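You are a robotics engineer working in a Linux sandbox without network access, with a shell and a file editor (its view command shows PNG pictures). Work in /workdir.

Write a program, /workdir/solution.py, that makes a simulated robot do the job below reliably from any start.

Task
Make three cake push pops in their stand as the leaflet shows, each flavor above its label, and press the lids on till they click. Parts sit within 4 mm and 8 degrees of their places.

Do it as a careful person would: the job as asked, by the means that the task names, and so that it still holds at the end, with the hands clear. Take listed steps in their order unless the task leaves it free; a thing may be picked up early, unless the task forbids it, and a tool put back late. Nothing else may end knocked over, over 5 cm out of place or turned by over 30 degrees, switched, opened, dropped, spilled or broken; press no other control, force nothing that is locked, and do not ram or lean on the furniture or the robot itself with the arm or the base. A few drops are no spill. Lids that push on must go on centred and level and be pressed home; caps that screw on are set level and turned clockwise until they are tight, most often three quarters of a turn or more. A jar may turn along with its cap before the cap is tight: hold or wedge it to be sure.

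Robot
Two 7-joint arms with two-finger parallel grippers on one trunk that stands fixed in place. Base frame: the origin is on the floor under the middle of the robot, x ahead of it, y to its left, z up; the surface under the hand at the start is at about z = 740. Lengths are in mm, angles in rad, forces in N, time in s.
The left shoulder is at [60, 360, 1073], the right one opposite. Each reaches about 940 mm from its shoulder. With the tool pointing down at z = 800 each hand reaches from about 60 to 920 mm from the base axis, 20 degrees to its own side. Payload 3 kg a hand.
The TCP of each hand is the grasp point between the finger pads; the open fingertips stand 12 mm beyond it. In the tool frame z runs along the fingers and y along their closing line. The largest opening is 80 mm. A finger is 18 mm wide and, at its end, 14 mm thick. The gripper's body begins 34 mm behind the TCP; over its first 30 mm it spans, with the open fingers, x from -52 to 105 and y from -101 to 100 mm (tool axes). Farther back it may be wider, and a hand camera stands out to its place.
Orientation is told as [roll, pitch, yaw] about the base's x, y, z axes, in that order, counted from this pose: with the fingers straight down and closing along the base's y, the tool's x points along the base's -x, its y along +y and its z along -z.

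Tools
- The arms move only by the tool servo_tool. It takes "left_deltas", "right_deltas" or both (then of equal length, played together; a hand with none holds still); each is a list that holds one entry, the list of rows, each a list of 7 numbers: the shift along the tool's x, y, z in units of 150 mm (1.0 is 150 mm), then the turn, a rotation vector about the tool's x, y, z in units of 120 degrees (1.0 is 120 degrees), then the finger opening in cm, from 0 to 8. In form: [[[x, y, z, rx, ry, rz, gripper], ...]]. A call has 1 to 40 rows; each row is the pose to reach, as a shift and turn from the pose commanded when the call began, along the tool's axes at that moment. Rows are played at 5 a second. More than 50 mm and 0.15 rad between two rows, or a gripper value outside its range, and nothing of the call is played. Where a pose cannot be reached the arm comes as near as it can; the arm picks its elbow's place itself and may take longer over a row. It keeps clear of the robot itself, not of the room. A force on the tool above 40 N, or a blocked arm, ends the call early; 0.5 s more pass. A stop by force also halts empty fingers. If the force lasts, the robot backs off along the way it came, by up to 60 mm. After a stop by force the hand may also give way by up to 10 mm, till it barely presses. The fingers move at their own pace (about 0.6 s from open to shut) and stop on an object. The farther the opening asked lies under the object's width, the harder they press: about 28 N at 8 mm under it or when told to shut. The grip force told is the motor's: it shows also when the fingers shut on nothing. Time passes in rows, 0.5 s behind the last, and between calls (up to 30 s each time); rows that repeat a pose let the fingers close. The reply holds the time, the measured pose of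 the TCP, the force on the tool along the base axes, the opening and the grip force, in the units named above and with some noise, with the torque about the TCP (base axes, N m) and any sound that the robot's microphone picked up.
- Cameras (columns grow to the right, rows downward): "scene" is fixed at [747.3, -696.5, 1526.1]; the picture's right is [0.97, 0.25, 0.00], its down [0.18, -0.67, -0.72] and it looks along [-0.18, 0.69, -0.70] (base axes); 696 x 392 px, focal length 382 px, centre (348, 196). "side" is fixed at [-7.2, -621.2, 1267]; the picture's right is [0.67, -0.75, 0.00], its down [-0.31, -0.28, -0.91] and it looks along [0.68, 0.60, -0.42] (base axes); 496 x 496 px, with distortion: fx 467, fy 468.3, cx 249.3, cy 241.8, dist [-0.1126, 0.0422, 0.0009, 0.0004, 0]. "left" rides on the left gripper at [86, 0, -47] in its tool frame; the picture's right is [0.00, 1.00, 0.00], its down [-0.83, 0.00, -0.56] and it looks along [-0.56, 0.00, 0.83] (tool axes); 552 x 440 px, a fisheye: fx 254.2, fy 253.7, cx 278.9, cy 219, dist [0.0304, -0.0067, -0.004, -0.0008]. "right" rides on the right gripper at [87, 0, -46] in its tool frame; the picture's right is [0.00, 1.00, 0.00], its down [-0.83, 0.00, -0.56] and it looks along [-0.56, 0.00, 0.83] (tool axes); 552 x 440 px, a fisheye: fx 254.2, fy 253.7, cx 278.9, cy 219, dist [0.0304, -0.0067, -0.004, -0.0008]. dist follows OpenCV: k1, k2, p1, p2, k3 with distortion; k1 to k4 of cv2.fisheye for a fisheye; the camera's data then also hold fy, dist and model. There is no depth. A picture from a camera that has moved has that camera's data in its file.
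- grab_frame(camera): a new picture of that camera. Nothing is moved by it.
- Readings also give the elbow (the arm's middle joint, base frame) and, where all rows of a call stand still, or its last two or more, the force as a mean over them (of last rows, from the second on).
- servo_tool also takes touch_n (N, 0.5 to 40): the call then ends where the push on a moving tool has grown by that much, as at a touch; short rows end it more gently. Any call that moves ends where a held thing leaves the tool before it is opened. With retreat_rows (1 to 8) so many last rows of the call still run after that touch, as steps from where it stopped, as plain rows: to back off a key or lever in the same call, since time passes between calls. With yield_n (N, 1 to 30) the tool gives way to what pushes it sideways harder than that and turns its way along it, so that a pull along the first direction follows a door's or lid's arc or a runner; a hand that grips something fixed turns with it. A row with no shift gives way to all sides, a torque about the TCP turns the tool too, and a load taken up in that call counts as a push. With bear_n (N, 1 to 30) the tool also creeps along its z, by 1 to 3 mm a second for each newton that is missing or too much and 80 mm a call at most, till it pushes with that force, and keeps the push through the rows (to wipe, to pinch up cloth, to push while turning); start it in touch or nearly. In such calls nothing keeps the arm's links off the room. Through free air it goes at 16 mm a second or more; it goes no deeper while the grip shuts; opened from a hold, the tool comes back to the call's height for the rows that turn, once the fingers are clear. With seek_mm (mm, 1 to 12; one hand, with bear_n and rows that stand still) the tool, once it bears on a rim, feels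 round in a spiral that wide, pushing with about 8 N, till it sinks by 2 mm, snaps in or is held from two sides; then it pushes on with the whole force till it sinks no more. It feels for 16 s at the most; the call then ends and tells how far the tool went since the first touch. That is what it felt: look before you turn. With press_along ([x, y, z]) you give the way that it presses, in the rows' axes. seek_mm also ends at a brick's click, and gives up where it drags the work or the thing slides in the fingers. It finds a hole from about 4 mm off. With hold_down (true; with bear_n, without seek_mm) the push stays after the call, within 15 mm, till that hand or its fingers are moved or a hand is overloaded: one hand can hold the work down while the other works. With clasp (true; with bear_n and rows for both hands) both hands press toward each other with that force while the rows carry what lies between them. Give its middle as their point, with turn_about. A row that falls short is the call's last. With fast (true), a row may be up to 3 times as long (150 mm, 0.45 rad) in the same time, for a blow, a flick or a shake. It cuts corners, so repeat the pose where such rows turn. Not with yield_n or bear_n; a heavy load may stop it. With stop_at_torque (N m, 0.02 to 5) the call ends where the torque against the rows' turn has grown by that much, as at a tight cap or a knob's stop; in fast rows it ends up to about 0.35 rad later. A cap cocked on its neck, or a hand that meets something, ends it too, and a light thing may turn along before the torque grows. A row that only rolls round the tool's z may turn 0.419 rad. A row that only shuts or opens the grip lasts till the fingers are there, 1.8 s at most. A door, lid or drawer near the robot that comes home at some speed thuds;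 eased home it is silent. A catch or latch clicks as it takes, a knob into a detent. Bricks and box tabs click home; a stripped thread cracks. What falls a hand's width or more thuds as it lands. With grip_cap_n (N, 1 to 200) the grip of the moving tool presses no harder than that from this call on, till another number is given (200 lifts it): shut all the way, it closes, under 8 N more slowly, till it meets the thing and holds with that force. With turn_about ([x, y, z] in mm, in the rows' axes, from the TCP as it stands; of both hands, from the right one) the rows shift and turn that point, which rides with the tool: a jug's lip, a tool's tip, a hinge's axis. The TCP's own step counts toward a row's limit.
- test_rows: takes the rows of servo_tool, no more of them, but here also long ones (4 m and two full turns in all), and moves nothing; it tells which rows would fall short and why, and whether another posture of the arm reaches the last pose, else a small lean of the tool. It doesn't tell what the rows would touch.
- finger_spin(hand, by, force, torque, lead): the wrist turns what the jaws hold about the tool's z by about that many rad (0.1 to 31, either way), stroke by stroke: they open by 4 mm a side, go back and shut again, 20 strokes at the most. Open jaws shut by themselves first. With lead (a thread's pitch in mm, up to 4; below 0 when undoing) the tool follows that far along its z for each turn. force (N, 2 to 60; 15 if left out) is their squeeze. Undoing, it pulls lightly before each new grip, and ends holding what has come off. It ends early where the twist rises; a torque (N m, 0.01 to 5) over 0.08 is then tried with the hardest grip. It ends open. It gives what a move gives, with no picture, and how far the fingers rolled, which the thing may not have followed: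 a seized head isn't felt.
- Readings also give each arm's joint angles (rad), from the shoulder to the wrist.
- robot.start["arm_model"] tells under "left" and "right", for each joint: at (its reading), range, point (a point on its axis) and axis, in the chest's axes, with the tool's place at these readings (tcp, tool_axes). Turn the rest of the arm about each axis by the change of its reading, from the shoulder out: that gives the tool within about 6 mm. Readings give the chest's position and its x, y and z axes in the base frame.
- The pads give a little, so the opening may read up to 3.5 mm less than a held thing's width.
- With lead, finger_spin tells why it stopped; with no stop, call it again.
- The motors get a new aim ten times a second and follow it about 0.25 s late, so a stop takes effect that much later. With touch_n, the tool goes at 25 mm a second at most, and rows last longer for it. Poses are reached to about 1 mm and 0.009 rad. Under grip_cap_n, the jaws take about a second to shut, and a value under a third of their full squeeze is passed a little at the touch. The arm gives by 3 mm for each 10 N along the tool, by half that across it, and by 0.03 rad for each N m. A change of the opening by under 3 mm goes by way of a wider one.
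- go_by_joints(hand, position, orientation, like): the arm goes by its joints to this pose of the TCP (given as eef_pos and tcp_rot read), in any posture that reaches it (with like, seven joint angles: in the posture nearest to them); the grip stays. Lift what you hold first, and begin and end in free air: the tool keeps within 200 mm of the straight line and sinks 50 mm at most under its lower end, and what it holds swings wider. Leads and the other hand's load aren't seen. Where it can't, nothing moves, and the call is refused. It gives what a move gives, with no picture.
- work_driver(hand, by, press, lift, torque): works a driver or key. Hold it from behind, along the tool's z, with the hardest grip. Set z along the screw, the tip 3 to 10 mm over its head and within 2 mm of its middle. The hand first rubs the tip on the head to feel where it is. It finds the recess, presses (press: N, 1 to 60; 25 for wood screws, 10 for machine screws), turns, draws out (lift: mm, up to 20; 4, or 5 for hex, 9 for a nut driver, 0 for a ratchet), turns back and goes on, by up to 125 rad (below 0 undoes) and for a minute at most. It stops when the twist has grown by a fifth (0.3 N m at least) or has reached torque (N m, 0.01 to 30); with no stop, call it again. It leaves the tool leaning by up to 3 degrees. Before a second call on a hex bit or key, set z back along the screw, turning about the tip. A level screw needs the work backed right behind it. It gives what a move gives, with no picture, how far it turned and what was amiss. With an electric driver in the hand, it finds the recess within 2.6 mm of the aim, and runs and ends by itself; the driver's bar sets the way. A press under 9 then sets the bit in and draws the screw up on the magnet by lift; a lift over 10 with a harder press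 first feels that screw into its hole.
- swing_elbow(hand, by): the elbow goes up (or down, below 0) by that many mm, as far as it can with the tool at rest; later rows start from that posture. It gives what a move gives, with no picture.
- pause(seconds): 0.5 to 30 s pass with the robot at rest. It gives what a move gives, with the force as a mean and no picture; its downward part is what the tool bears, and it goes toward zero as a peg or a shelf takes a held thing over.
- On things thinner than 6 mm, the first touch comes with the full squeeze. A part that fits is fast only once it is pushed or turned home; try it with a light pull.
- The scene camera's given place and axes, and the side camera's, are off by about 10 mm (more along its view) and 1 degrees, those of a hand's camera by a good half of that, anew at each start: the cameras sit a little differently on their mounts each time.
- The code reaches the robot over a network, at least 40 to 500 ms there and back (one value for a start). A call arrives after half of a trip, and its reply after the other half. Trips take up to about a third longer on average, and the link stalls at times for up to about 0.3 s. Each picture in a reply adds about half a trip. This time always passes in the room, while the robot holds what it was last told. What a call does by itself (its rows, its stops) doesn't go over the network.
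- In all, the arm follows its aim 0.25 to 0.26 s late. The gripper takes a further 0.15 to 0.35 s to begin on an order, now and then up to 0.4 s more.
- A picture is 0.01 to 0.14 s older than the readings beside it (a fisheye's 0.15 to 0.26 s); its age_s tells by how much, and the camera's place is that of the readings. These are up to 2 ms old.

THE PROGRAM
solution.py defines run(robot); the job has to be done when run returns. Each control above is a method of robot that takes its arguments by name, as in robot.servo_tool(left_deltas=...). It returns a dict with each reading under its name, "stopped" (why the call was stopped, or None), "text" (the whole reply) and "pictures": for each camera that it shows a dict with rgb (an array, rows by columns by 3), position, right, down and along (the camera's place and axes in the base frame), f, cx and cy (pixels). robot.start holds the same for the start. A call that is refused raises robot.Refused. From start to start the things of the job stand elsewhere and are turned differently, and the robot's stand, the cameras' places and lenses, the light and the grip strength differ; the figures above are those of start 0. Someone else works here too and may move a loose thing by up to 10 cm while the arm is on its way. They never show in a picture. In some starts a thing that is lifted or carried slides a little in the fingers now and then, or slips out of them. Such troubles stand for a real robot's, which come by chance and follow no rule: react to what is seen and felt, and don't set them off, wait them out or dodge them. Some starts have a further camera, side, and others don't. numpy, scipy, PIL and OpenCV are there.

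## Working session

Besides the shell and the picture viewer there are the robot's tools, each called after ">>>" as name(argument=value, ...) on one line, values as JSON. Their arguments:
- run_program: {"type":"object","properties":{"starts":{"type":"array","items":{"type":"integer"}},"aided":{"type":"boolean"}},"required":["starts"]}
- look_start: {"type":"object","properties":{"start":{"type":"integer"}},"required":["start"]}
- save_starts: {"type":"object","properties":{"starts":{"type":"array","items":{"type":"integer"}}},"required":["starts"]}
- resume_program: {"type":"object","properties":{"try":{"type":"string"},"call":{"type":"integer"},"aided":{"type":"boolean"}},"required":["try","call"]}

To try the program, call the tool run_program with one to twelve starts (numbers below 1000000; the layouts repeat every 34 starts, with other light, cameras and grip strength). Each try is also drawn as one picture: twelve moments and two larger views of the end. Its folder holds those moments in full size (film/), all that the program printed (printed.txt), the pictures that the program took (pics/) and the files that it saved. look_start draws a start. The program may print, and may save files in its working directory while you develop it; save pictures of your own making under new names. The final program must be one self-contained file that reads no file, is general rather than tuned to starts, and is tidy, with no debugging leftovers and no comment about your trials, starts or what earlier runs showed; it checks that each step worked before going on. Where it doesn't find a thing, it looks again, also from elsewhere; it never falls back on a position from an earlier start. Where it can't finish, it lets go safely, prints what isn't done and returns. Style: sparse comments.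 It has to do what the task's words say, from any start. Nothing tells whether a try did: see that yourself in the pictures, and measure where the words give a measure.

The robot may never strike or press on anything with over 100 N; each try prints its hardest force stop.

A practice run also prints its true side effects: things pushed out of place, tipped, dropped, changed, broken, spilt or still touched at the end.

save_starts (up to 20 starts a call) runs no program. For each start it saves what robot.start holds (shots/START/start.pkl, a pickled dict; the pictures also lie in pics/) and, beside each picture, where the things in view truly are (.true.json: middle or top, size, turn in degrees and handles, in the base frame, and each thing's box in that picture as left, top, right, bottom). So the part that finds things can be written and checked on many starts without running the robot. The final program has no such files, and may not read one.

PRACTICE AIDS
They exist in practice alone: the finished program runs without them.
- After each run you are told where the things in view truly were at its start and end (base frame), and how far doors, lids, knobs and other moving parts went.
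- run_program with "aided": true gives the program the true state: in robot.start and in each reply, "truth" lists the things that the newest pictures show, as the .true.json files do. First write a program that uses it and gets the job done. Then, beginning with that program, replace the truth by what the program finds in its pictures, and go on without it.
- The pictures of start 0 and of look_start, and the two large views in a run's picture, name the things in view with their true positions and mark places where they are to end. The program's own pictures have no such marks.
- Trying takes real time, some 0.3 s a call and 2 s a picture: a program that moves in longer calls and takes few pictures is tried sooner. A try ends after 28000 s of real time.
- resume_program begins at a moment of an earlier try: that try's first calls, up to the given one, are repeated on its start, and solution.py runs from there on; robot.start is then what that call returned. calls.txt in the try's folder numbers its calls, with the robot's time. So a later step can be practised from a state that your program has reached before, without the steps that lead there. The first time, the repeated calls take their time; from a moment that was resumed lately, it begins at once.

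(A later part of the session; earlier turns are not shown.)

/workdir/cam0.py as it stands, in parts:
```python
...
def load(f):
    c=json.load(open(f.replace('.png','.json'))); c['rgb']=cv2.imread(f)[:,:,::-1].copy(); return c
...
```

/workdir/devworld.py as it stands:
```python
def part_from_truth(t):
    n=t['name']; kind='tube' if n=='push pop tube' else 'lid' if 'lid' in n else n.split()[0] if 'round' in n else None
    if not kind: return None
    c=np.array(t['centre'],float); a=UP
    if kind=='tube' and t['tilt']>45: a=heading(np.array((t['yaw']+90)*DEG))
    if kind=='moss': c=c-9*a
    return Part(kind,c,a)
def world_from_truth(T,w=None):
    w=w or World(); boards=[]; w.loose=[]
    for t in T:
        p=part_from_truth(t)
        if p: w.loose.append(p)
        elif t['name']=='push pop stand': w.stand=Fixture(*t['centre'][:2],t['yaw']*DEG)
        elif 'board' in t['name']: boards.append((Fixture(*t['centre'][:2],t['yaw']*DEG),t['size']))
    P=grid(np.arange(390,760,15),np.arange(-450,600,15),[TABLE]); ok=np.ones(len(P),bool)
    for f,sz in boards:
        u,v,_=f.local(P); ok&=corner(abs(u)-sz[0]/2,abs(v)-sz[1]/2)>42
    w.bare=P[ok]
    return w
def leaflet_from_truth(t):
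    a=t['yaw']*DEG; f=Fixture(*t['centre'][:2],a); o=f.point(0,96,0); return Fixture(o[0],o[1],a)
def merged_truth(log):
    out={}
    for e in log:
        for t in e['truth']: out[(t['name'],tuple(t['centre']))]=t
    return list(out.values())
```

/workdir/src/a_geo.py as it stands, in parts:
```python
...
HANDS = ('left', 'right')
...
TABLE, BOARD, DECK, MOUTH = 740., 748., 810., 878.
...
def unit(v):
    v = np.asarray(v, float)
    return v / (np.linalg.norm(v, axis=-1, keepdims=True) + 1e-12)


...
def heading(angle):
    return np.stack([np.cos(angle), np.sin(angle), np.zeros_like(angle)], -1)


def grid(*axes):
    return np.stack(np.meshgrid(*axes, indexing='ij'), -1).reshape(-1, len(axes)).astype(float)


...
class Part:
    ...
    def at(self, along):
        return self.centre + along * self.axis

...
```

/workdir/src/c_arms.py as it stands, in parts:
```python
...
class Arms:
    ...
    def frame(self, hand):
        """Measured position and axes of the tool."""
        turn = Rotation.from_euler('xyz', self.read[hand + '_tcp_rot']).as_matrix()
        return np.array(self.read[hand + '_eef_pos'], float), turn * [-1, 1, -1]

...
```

```bash
cd /workdir && cat > src/b1_view.py <<'EOF'


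# ---------------------------------------------------------------- pictures

def remap(image, pixels, **options):
    flat = np.asarray(pixels, np.float32).reshape(-1, 2)
    padded = np.resize(flat, (len(flat) // 1024 + 1, 1024, 2))
    out = cv2.remap(image, padded, None, cv2.INTER_LINEAR, **options)
    return out.reshape((-1,) + image.shape[2:])[:len(flat)].reshape(pixels.shape[:-1] + image.shape[2:])


class View:
    """A hand camera's picture. Its channels are log brightness, log red/green and log blue/green."""

    def __init__(self, picture, hand, frame, opening):
        self.hand, self.frame, self.opening = hand, frame, opening
        self.given = np.array(picture['position'], float), np.array([picture[k] for k in ('right', 'down', 'along')])
        self.focal, self.centre = np.array([picture['f'], picture['fy']]), np.array([picture['cx'], picture['cy']])
        self.dist = picture['dist']
        self.rgb = picture['rgb']
        r, g, b = np.moveaxis(np.log(self.rgb.astype(np.float32) + 6), -1, 0)
        self.image = np.dstack([(r + 2 * g + b) / 4, r - g, b - g])
        self.remount(np.zeros(6))

    def remount(self, mount):
        """Applies the camera's mounting error: a shift and a turn in its own axes."""
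        position, axes = self.given
        self.position = position + mount[:3] @ axes
        self.axes = Rotation.from_rotvec(mount[3:]).as_matrix() @ axes
        self.clear = self.unhidden()

    def lens(self, q):
        off = np.hypot(q[..., 0], q[..., 1]) + 1e-9
        angle = np.arctan2(off, q[..., 2])
        bent = np.minimum(angle, 1.4) ** 2
        k = self.dist
        scale = angle * (1 + bent * (k[0] + bent * (k[1] + bent * (k[2] + bent * k[3])))) / off
        return self.centre + self.focal * q[..., :2] * scale[..., None]

    def project(self, points):
        return self.lens((points - self.position) @ self.axes.T)

    def unhidden(self):
        """1 where the picture shows the room, 0 on its dark border and on the hand."""
        lit = cv2.morphologyEx((self.rgb.max(2) > 12).astype(np.uint8), cv2.MORPH_OPEN, np.ones((3, 3)))
        mask = np.zeros_like(lit)
        cv2.fillConvexPoly(mask, cv2.convexHull(cv2.findNonZero(lit)), 1)
        position, axes = self.frame

        def pixels(points):
            return self.project(position + points @ axes.T).round().astype(np.int32)

        edge = pixels(grid([19], np.linspace(-110, 110, 23), [-32]))
        cv2.fillPoly(mask, [np.vstack([edge, [[2000, edge[-1, 1]], [2000, 2000], [-2000, 2000], [-2000, edge[0, 1]]]])], 0)
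        for side in (1, -1):
            for part in (grid([-9, 9], [0, 15], [-6, 12]),
                         np.vstack([grid([-10, 10], [4, 16], [-4]), grid([-12, 12], [7, 26], [-23, -36])])):
                cv2.fillConvexPoly(mask, cv2.convexHull(pixels((part + [0, self.opening / 2, 0]) * [1, side, 1])), 0)
        return cv2.erode(mask, np.ones((5, 5)), borderValue=0).astype(np.float32)

    def sample(self, points, image=None):
        """The channels at these points of the room, and whether the points are in sight."""
        pixels = self.project(points)
        return remap(self.image if image is None else image, pixels), remap(self.clear, pixels) > .99


def plane(x, y, z):
    return grid(x, y, [z]).reshape(len(x), len(y), 3)
EOF
cat > devdata.py <<'EOF'
import pickle,glob,os,sys,time
for f in ('src/a_geo.py','src/b1_view.py','src/b2_see.py','src/b3_eyes.py','devworld.py'):
    if os.path.exists(f): exec(compile(open(f).read(),f,'exec'))
np.set_printoptions(precision=2,suppress=True,linewidth=200)
def note(*a): pass
def mkview(e):
    p=dict(e['pic']); p['rgb']=cv2.imdecode(p['png'],1)
    fr=e['frame'] if 'frame' in e else (e['pose'][:3],Rotation.from_euler('xyz',e['pose'][3:]).as_matrix()*[-1,1,-1])
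    v=View(p,e['hand'],fr,e['width']); v.truth=e['truth']; v.tag=e['tag']; v.n=e.get('n'); return v
def pics(d,tags=None):
    return [e for e in pickle.load(open(d+'/log.pkl','rb')) if 'pic' in e and (not tags or e['tag'] in tags)]
def survey_of(d):
    es=pics(d,['survey'])[:12]; return [mkview(e) for e in es],merged_truth(es)
def sheet(ims,n,f='v/a.png'):
    H=max(i.shape[0] for i in ims); W=max(i.shape[1] for i in ims)
    ims=[cv2.copyMakeBorder(i,0,H-i.shape[0],0,W-i.shape[1],0) for i in ims]
    while len(ims)%n: ims.append(ims[0]*0)
    cv2.imwrite(f,np.vstack([np.hstack(ims[k:k+n]) for k in range(0,len(ims),n)])[:,:,::-1])
SURV=sorted(glob.glob('runs/008_*'))+[f'runs/011_start{s}' for s in (16,18,19,23,26,32)]
EOF
cat > t_col.py <<'EOF'
exec(open('devdata.py').read())
ims=[]
for d in SURV[::2]:
    V,T=survey_of(d); w=world_from_truth(T)
    for h in HANDS:
        vs=[v for v in V if v.hand==h]; wood=[]; 
        for v in vs:
            c,ok=v.sample(w.bare); wood.append(np.median(c[ok],0))
        wood=np.array(wood); w0=np.median(wood,0); s='%s %s wood %s sd %s'%(d[9:],h[0],w0,wood.std(0))
        for k in ('cocoa','berry','lemon','moss','lid'):
            a=[]
            for p in w.loose:
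                if p.kind==k:
                    for v in vs:
                        c,ok=v.sample(p.at(11)+(15 if k=='moss' else 7)*heading(np.arange(8.)*.785))
                        if ok.all() and np.linalg.norm(p.centre-v.position)<450: a.append(np.median(c,0)-w0)
            s+=' %s%s'%(k[:3],np.median(a,0) if a else '')
        b=[t for t in T if 'sponge board' in t['name']][0]; P=np.array(b['centre'])+grid(np.arange(-80,81,10),np.arange(-80,81,10),[4])
        a=np.vstack([c[ok] for c,ok in (v.sample(P) for v in vs)]); print(s,'marble',np.median(a,0)-w0)
    ims.append((V[4].rgb*(.5+.5*V[4].clear[...,None])).astype(np.uint8))
sheet(ims[:6],3)
EOF
python3 t_col.py | sed 's/\[ /[/g;s/  */ /g'
```

```text
start0 l wood [4.82 0.09 -0.22] sd [0.08 0. 0.01] coc[-0.69 0.11 0.13] ber[-0.13 0.4 0.39] lem[-0.07 0.01 -0.44] mos[-0.38 -0.26 -0.3 ] lid[-0.11 -0.15 0.13] marble [-0.07 -0.11 0.2 ]
start0 r wood [4.85 0.14 -0.22] sd [0.08 0. 0. ] coc[-0.67 0.11 0.11] ber[-0.12 0.39 0.37] lem[0.08 0.01 -0.47] mos[-0.24 -0.06 -0. ] lid[-0.14 -0.15 0.13] marble [-0. -0.11 0.19]
start10 l wood [5.04 0.1 -0.23] sd [0.07 0. 0. ] coc[-0.65 0.11 0.11] ber[0.11 0.38 0.38] lem[-0.11 0.03 -0.45] mos[-0.14 -0.12 -0.16] lid[0.04 -0.17 0.14] marble [0.05 -0.11 0.19]
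start10 r wood [5.02 0.12 -0.23] sd [0.05 0. 0.01] coc[-0.66 0.12 0.11] ber[0.09 0.37 0.38] lem[0.07 0.01 -0.47] mos[-0.25 -0.24 -0.32] lid[0.03 -0.18 0.14] marble [0.14 -0.12 0.2 ]
start2 l wood [5.1 0.15 -0.26] sd [0.07 0.01 0.01] coc[-0.8 0.12 0.12] ber[-0.08 0.39 0.38] lem[0.04 0.01 -0.47] mos[-0.47 -0.2 -0.24] lid[-0.06 -0.15 0.12] marble [-0.06 -0.1 0.18]
start2 r wood [5.05 0.13 -0.22] sd [0.13 0.01 0.01] coc[-0.79 0.12 0.11] ber[-0.15 0.4 0.37] lem[-0.02 0.01 -0.47] mos[-0.51 -0.24 -0.31] lid[-0.12 -0.14 0.12] marble [-0.1 -0.1 0.18]
start4 l wood [4.94 0.16 -0.3 ] sd [0.07 0.01 0.01] coc[-0.83 0.13 0.09] ber[-0.02 0.39 0.39] lem[-0.21 0.02 -0.47] mos[-0.19 -0.03 -0.04] lid[-0.07 -0.16 0.12] marble [-0.02 -0.11 0.19]
start4 r wood [5.16 0.19 -0.28] sd [0.1 0.01 0.01] coc[-0.84 0.13 0.12] ber[-0.03 0.39 0.37] lem[0.05 0. -0.47] mos[-0.54 -0.19 -0.28] lid[-0.04 -0.16 0.14] marble [0.13 -0.11 0.2 ]
start6 l wood [4.97 0.2 -0.31] sd [0.07 0.01 0.01] coc[-0.77 0.11 0.13] ber[-0.09 0.39 0.39] lem mos[-0.35 -0.24 -0.32] lid marble [-0.07 -0.1 0.2 ]
start6 r wood [5. 0.18 -0.3 ] sd [0.05 0. 0. ] coc[-0.71 0.12 0.12] ber[-0.15 0.4 0.39] lem[-0.03 0.01 -0.47] mos[-0.44 -0.24 -0.32] lid[-0.17 -0.15 0.12] marble [-0.11 -0.1 0.19]
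start8 l wood [4.95 0.18 -0.28] sd [0.06 0. 0.01] coc[-0.48 0.05 0.06] ber[-0.11 0.39 0.36] lem mos[-0.17 -0. -0.01] lid[-0.08 -0.15 0.1 ] marble [-0.1 -0.11 0.19]
start8 r wood [4.96 0.19 -0.24] sd [0.03 0. 0.01] coc[-0.84 0.11 0.12] ber[-0.14 0.39 0.36] lem mos[-0.46 -0.2 -0.23] lid[-0.23 -0.16 0.11] marble [-0.11 -0.11 0.19]
start16 l wood [4.79 0.08 -0.19] sd [0.12 0. 0. ] coc[-0.57 0.11 0.12] ber[0.12 0.39 0.39] lem[0.07 0.02 -0.47] mos[-0.31 -0.22 -0.25] lid[0.04 -0.15 0.11] marble [0.09 -0.11 0.19]
start16 r wood [4.86 0.14 -0.24] sd [0.09 0. 0.01] coc[-0.64 0.11 0.11] ber[0.05 0.39 0.38] lem[0.09 0.01 -0.48] mos[-0.19 -0.25 -0.31] lid[-0.12 -0.14 0.11] marble [0.12 -0.11 0.19]
start19 l wood [4.88 0.15 -0.29] sd [0.09 0. 0.01] coc[-0.69 0.1 0.14] ber[-0.03 0.4 0.39] lem[-0.11 0.03 -0.45] mos[-0.45 -0.14 -0.16] lid[0.06 -0.14 0.12] marble [-0.07 -0.11 0.19]
start19 r wood [4.95 0.17 -0.28] sd [0.1 0. 0.01] coc[-0.76 0.11 0.13] ber[-0.05 0.39 0.37] lem[-0.03 0.01 -0.46] mos[-0.41 -0.16 -0.18] lid[-0.17 -0.14 0.12] marble [-0.1 -0.11 0.19]
start26 l wood [4.85 0.12 -0.24] sd [0.07 0. 0.01] coc ber lem[-0.13 0.02 -0.43] mos[-0.25 -0.23 -0.26] lid[-0.09 -0.17 0.14] marble [-0.07 -0.11 0.19]
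start26 r wood [4.97 0.09 -0.23] sd [0.11 0. 0.01] coc[-0.81 0.11 0.12] ber[-0.3 0.4 0.37] lem[-0.03 0.02 -0.47] mos[-0.44 -0.24 -0.3 ] lid[-0.18 -0.17 0.13] marble [-0.11 -0.11 0.19]
```

View /workdir/v/a.png

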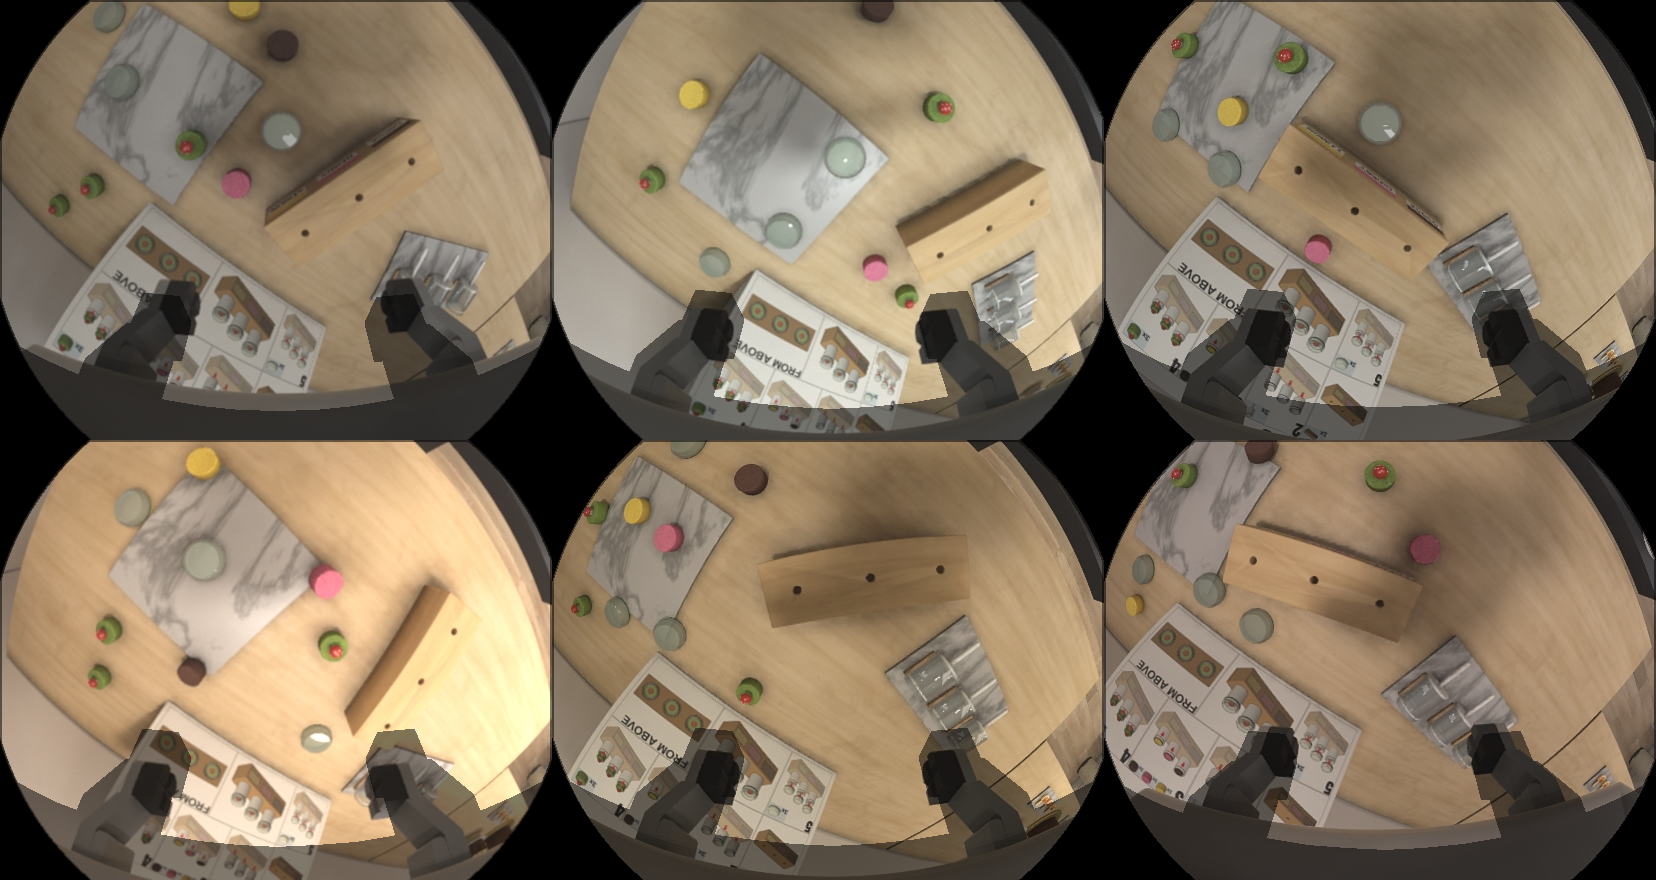

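```bash
cd /workdir && sed -i 's/np.linspace(-110, 110, 23), \[-32\]/np.linspace(-110, 110, 23), [-26]/' src/b1_view.py && cat >> src/b1_view.py <<'EOF'


def tracks(views, cell=1.25, half=11, search=14):
    """Points of the table's pattern as rows of point, view, column, row; and a first guess at where they are."""
    x, y = np.arange(300, 1000, cell), np.arange(-700, 760, cell)
    floor = plane(x, y, (TABLE + BOARD) / 2)
    maps = []
    for view in views:
        grey, ok = view.sample(floor, view.image[..., 0].copy())
        ok &= np.linalg.norm(floor - view.position, axis=-1) < 1.55 * (view.position[2] - TABLE)
        grey = cv2.GaussianBlur(grey, (0, 0), .9) - cv2.GaussianBlur(grey, (0, 0), 5)
        maps.append((grey, cv2.erode(ok.astype(np.uint8), np.ones((2 * half + 9,) * 2), borderValue=0)))
    rows, points, reach = [], [], half + search
    taken = np.zeros_like(maps[0][1])
    for first, (grey, ok) in enumerate(maps):
        corners = cv2.goodFeaturesToTrack(grey, 250, 1e-3, 12, mask=ok & (1 - taken), blockSize=13)
        for j, i in [] if corners is None else corners[:, 0].astype(int):
            if not (reach <= i < len(x) - reach and reach <= j < len(y) - reach):
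                continue
            patch, seen = grey[i - half:i + half + 1, j - half:j + half + 1], [(first, i, j)]
            for other, (image, shown) in enumerate(maps):
                if other == first or not shown[i, j]:
                    continue
                fit = cv2.matchTemplate(image[i - reach:i + reach + 1, j - reach:j + reach + 1], patch, cv2.TM_CCOEFF_NORMED)
                a, b = np.unravel_index(fit.argmax(), fit.shape)
                if fit[a, b] > .8 and 0 < min(a, b) and max(a, b) < 2 * search:
                    seen.append((other, i + a - search + vertex(*fit[a - 1:a + 2, b]), j + b - search + vertex(*fit[a, b - 1:b + 2])))
            if len(seen) > 1:
                cv2.circle(taken, (int(j), int(i)), 6, 1, -1)
                rows += [(len(points), k, *views[k].project(floor[0, 0] + [cell * u, cell * v, 0])) for k, u, v in seen]
                points.append(floor[i, j])
    return np.array(rows), np.array(points)


def vertex(before, peak, after):
    return .5 * (before - after) / min(before - 2 * peak + after, -1e-9)


def calibrate(views):
    """Mounting errors of the hand cameras, by adjusting them together with the tracked points."""
    rows, points = tracks(views)
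    point, seen_in, pixels = rows[:, 0].astype(int), rows[:, 1].astype(int), rows[:, 2:]
    mounts, usual = np.zeros(12), np.tile([4, 4, 8, .01, .01, .01], 2)

    def misses(mounts, points):
        out = np.zeros_like(pixels)
        for k, view in enumerate(views):
            mount, (position, axes) = mounts.reshape(2, 6)[HANDS.index(view.hand)], view.given
            q = ((points[point[seen_in == k]] - position) @ axes.T - mount[:3]) @ Rotation.from_rotvec(mount[3:]).as_matrix().T
            out[seen_in == k] = view.lens(q) - pixels[seen_in == k]
        return out

    def per_point(values):
        out = np.zeros((len(points),) + values.shape[1:])
        np.add.at(out, point, values)
        return out

    for scale in (8, 8, 5, 3, 2, 1.5, 1, 1, .7, .7, .7, .5, .5, .5, .5):
        miss = misses(mounts, points)
        weight = 6 / (1 + (miss ** 2).sum(1) / scale ** 2) ** 2
        by_mount = np.stack([misses(mounts + 1e-3 * d, points) - miss for d in np.diag(usual)], -1) * 1e3
        by_point = np.stack([misses(mounts, points + 1e-2 * d) - miss for d in np.eye(3)], -1) * 1e2
        jac = np.concatenate([by_point, by_mount, miss[..., None]], -1)
        normal = per_point(np.einsum('n,nki,nkj->nij', weight, jac, jac))
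        # Points near the table's or a board's height are drawn to it.
        off = points[:, 2] - np.where(points[:, 2] > (TABLE + BOARD) / 2, BOARD, TABLE)
        pull = 1 / (1 + (off / scale / 2) ** 2) ** 2 * (scale < 2)
        normal[:, 2, 2] += pull
        normal[:, 2, -1] += pull * off
        own = np.linalg.solve(normal[:, :3, :3] + 1e-3 * np.eye(3), normal[:, :3, 3:])
        reduced = (normal[:, 3:, 3:] - normal[:, 3:, :3] @ own).sum(0)
        step = -np.linalg.solve(reduced[:12, :12] + np.eye(12), reduced[:12, 12] + mounts / usual)
        mounts, points = mounts + step * usual, points - own @ np.r_[step, 1]
    good = np.linalg.norm(misses(mounts, points), axis=1) < 1
    note('calibrated', mounts, len(rows), good.mean(), points[per_point(good) > 2])
    return dict(zip(HANDS, mounts.reshape(2, 6)))
EOF
cat > t_cal.py <<'EOF'
exec(open('devdata.py').read())
N=[]
def note(*a): N.append(a)
out={}
for d in SURV:
    V,T=survey_of(d); t=time.time(); m=calibrate(V); out[d]=m
    z=N[-1][4][:,2]
    print(d[5:],'%.1fs'%(time.time()-t),N[-1][2],'%.2f'%N[-1][3],*['%s %s'%(m[h][:3].round(1),np.degrees(m[h][3:]).round(1)) for h in HANDS],np.histogram(z,[730,738,739,741,742,746,747,749,750,760])[0])
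pickle.dump(out,open('v/mounts.pkl','wb'))
EOF
python3 t_cal.py | sed 's/\[ */[/g;s/  */ /g'
```

```text
008_start0 6.9s 5920 0.80 [3.1 -3.4 0.3] [-0. -0.1 0.7] [-4.1 8.2 -4.1] [0.2 0.3 -0.1] [6 5 347 5 31 5 315 2 19]
008_start1 5.6s 5843 0.81 [5. 9.2 6.2] [-0. 0.6 0.1] [1.2 2.8 9.6] [-0.3 0.2 -0.1] [4 1 327 12 33 8 287 9 39]
008_start10 5.9s 6942 0.84 [-1.5 -1.1 -11.5] [0.1 0.6 0. ] [3.6 -4.9 -0.4] [0.3 0. -0. ] [5 6 545 13 52 20 266 7 30]
008_start11 6.5s 5878 0.75 [0.3 -0.4 1.2] [0.1 -0.2 0.3] [-5. -1.8 5.9] [0.4 0.5 -0.1] [4 2 415 12 46 7 234 5 27]
008_start2 4.8s 5949 0.84 [4.5 3.2 -5.4] [0.1 0.1 0.1] [-0.7 -2.6 5.1] [-0.1 0.2 -0.1] [4 0 375 4 34 12 285 4 33]
008_start3 6.0s 6599 0.82 [-2. -1.7 6.5] [-0.3 -0.5 0.3] [3.7 3.2 8.6] [-0.1 -0.3 0.4] [4 3 408 10 26 9 297 5 49]
008_start4 4.2s 4738 0.84 [9. 1.9 11.2] [0.1 -0.4 0.6] [5.3 -8.2 4.4] [-0.4 0.2 -0.1] [2 9 382 15 21 9 292 3 12]
008_start5 5.7s 5168 0.81 [1.1 -0.3 7.5] [-0.2 0.4 -0.4] [-0.7 1. 0.3] [-0.2 0. 0.3] [4 2 273 10 31 12 297 3 38]
008_start6 4.8s 5968 0.83 [-1. -6.6 1.1] [0. -0.3 -0.3] [2. -5.5 0.3] [0.1 0.3 -0.4] [6 5 412 10 42 6 272 4 50]
008_start7 5.0s 5568 0.85 [-0.9 -2. 2.8] [0.2 -0.4 -0. ] [4.1 10. 5.7] [0.1 -0.4 -0.3] [2 6 308 5 28 7 316 4 23]
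008_start8 6.0s 5237 0.80 [-6.7 8.1 -4.7] [0.1 0.2 0.2] [0.9 2.5 -12. ] [0.5 -0.3 -0.7] [4 7 269 9 22 11 240 4 51]
008_start9 4.0s 5976 0.85 [-0.7 -2.6 5.4] [0.2 0.4 -0. ] [1.3 0.8 -8.2] [-0.2 0.1 -0.1] [3 4 405 10 35 15 293 0 49]
011_start16 5.4s 8196 0.86 [-6.2 -4. -2. ] [0.2 0.1 -0.1] [2.3 1.3 -0.9] [-0.3 0.2 0.5] [4 14 753 15 45 15 258 7 31]
011_start18 6.2s 5919 0.84 [2.4 -5.8 6.5] [-0.1 -0.1 -0.2] [6.5 -3.9 1. ] [-0.1 -0. -0.3] [3 0 437 15 35 14 262 6 35]
011_start19 5.1s 5918 0.85 [2.5 2.2 2.6] [0.4 -0.6 0.1] [-1.4 4. -6. ] [0.4 -0. -0.8] [1 1 420 13 22 4 254 5 27]
011_start23 5.5s 5441 0.83 [0.7 -0.1 -5.1] [-0.1 -0.3 0.2] [-5. 4.1 -0.1] [-0.4 -0.1 -0.3] [2 0 316 14 31 4 255 9 38]
011_start26 6.0s 6885 0.86 [2.7 3.9 -12.6] [-0.1 0.5 0.4] [-1.5 1.6 -7.5] [0.3 -0.3 -0.2] [1 11 582 17 30 4 265 7 31]
011_start32 5.1s 5729 0.84 [6.5 9.3 5.7] [-0.1 0.1 -0.3] [-2.5 -0. -3.3] [-0.2 0.2 -0.3] [1 3 420 7 19 6 265 11 38]
```

```bash
cd /workdir && cat >> devdata.py <<'EOF'
def calibrated(d,tags=('survey',)):
    """views of a run with cached calibration and white balance"""
    M=pickle.load(open('v/mounts.pkl','rb')); es=pics(d); S=[mkview(e) for e in es[:12]]
    if d not in M: M[d]=calibrate(S); pickle.dump(M,open('v/mounts.pkl','wb'))
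    for v in S: v.remount(M[d][v.hand])
    wood=wood_colors(S); V=[mkview(e) for e in es if e['tag'] in tags]
    for v in V: v.remount(M[d][v.hand]); v.image-=wood[v.hand]
    return V,merged_truth(es[:12])
EOF
cat >> src/b1_view.py <<'EOF'


def wood_colors(views):
    """The table's color in each camera; all other colors are told from it."""
    floor, colors = grid(np.arange(380, 800, 6), np.arange(-500, 600, 6), [TABLE]), {}
    for hand in HANDS:
        seen = np.vstack([c[ok] for c, ok in (v.sample(floor) for v in views if v.hand == hand)])
        color = np.median(seen, 0)
        for spread in (.1, .05, .03):
            color = np.median(seen[np.linalg.norm(seen[:, 1:] - color[1:], axis=1) < spread], 0)
        colors[hand] = color
    return colors
EOF
cat > t_mos.py <<'EOF'
exec(open('devdata.py').read())
ims=[]
for d in [SURV[i] for i in (0,6,16)]:
    V,T=calibrated(d); x,y=np.arange(330,1030,1.5),np.arange(-620,720,1.5); P=plane(x,y,768)
    S=0;W=1e-6
    for v in V:
        c,ok=v.sample(P); r=v.position-P; w=ok*(r[...,2]/np.linalg.norm(r,axis=-1))**6
        S=S+c*w[...,None]; W=W+w
    m=S/W[...,None]; L,u,vv=np.moveaxis(m,-1,0)
    rgb=np.exp(np.dstack([L+u+.1,L,L+vv-.2]))*140
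    t=-.865*u-.5*vv
    ims+=[np.clip(rgb,0,255).astype(np.uint8)[::-1,::-1],np.dstack([np.clip(80+t*1800,0,255).astype(np.uint8)]*3)[::-1,::-1]]
sheet(ims,2)
EOF
python3 t_mos.py
```

```text
(no output)
```

View /workdir/v/a.png

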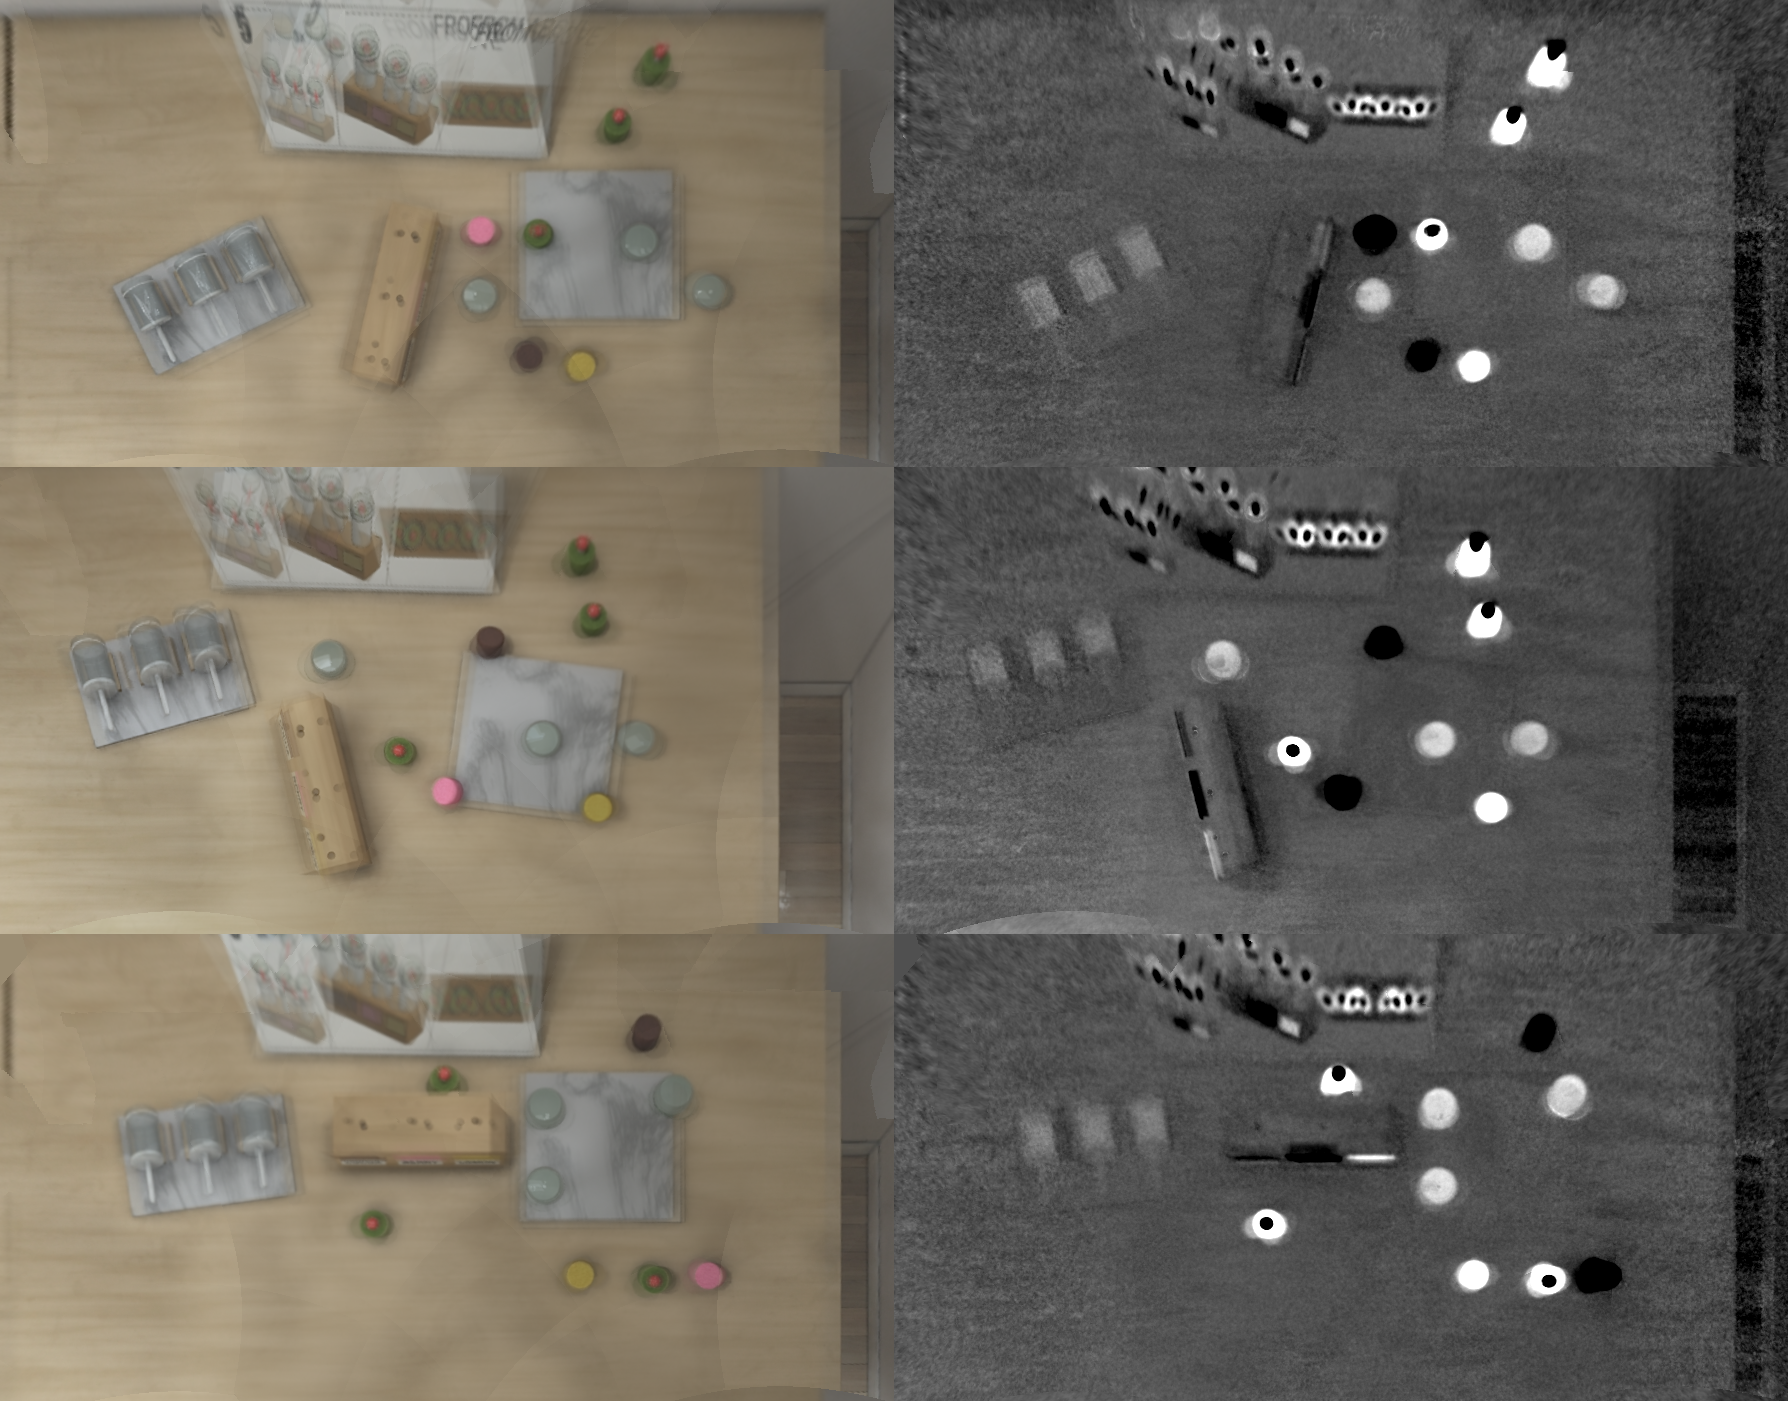

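```bash
cd /workdir && cat > t_geom.py <<'EOF'
exec(open('devdata.py').read())
runs=['runs/010_start2']+[f'runs/011_start{s}' for s in (3,4,5,10,16,23)]
acc={}
def add(key,v,p,zs,rs):
    u=unit(np.cross(p.axis,[0.01,1,.02])); w=np.cross(p.axis,u); ph=np.arange(0,6.283,.13)
    rad=np.cos(ph)[:,None]*u+np.sin(ph)[:,None]*w; tan=np.cross(p.axis,rad)
    P=p.centre+zs[:,None,None,None]*p.axis+rs[None,:,None,None]*rad
    px=v.project(P); t=unit(v.project(P+.1*tan)-px); n=t[...,::-1]*[1,-1]
    im=cv2.GaussianBlur(v.image,(0,0),.6); d=remap(im,px+.7*n)-remap(im,px-.7*n); ok=remap(v.clear,px)>.99
    g=np.sqrt(d[...,0]**2+(d[...,1:]**2).sum(-1)); g=g/(g+.08)
    a=acc.setdefault(key,[0,1e-6]); a[0]=a[0]+(g*ok).sum(-1); a[1]=a[1]+ok.sum(-1)
Z={'lid':np.arange(-16,16,.5),'tubeS':np.arange(-10,70,.5),'tubeL':np.arange(-10,70,.5),'moss':np.arange(-16,35,.5),'lidS':np.arange(-16,16,.5)}
R=np.arange(4,34,.5)
for d in runs:
    V,T=calibrated(d,('pick','align','placed','pressed','grasped'))
    for v in V:
        for t in v.truth:
            p=part_from_truth(t)
            if not p or np.linalg.norm(p.centre-v.position)>190 or t['tilt'] not in(0,90): continue
            key=p.kind+('' if p.kind!='tube' else 'S' if t['tilt']==0 else 'L')
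            if key=='tubeL' and t['centre'][2]!=773: continue
            if key=='lid' and p.centre[2]>800: key='lidS'
            if key in Z and np.linalg.norm(p.centre-v.frame[0])>(55 if p.centre[2]>800 else 0): add(key,v,p,Z[key],R)
ims=[]
for k,(s,w) in acc.items():
    m=s/w; im=cv2.resize((255*(m-m.min())/(m.max()-m.min())).astype(np.uint8)[::-1],None,fx=5,fy=5,interpolation=0)
    im=np.dstack([im]*3); cv2.putText(im,k,(5,20),0,.7,(255,0,0),2); ims.append(im)
    pk=(m==ndimage.maximum_filter(m,5)); idx=np.argwhere(pk); idx=idx[np.argsort(-m[pk])][:9]
    print(k,[(float(R[j]),float(Z[k][i]),round(float(m[i,j]),2)) for i,j in idx])
sheet(ims,5)
EOF
python3 t_geom.py; python3 - <<'EOF'
import os; os.chdir('/workdir')
exec(open('devdata.py').read())
V,T=calibrated('runs/011_start3',('pick','align','grasped','pressed','placed'))
def crop(v,c,r=48,s=5):
    d=unit(c-v.position); rt=unit(v.axes[0]-d*(v.axes[0]@d)); dn=np.cross(d,rt)
    u,w=np.meshgrid(np.arange(-r,r,1/s),np.arange(-r,r,1/s))
    return np.clip(remap(v.rgb,v.project(c+u[...,None]*rt-w[...,None]*dn))*1.3,0,255).astype(np.uint8)
ims=[]
def near(v,k): return min((part_from_truth(t) for t in v.truth if part_from_truth(t) and part_from_truth(t).kind==k),key=lambda p:np.linalg.norm(p.centre-v.frame[0])).centre
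for v in V[-8:]: ims.append(crop(v,near(v,'lid')))
sheet(ims,4,'v/b.png')
EOF
```

```text
tubeL [(24.5, -4.0, 0.38), (4.0, -4.0, 0.33), (25.5, 53.0, 0.33), (25.0, 54.5, 0.33), (24.5, 0.0, 0.32), (24.0, 64.0, 0.29), (4.0, 0.5, 0.25), (18.5, -1.0, 0.25), (15.5, -1.5, 0.25)]
lid [(29.0, -8.0, 0.41), (28.5, -10.5, 0.4), (24.0, 9.5, 0.38), (28.0, 3.0, 0.3), (25.5, -3.5, 0.25), (31.5, 15.0, 0.18), (5.0, 15.5, 0.11), (7.5, -4.0, 0.1), (6.5, -14.0, 0.1)]
tubeS [(25.5, -1.5, 0.43), (25.0, 55.5, 0.41), (25.0, 54.0, 0.41), (23.5, 65.0, 0.36), (25.5, 16.0, 0.32), (21.0, 48.0, 0.31), (21.0, 3.5, 0.31), (20.0, 26.0, 0.3), (9.5, 61.5, 0.29)]
moss [(9.5, 23.0, 0.49), (20.5, 12.0, 0.47), (4.0, 12.5, 0.41), (21.0, -8.5, 0.36), (25.0, 18.0, 0.36), (20.5, 22.5, 0.32), (23.5, 28.5, 0.31), (13.0, 1.5, 0.28), (10.0, -14.5, 0.26)]
lidS [(27.0, 5.0, 0.38), (24.0, 10.0, 0.37), (28.5, -8.0, 0.35), (28.0, -9.5, 0.35), (30.0, -2.5, 0.35), (19.5, -16.0, 0.26), (22.5, -6.0, 0.25), (21.5, -8.0, 0.25), (18.5, -2.5, 0.21)]
```

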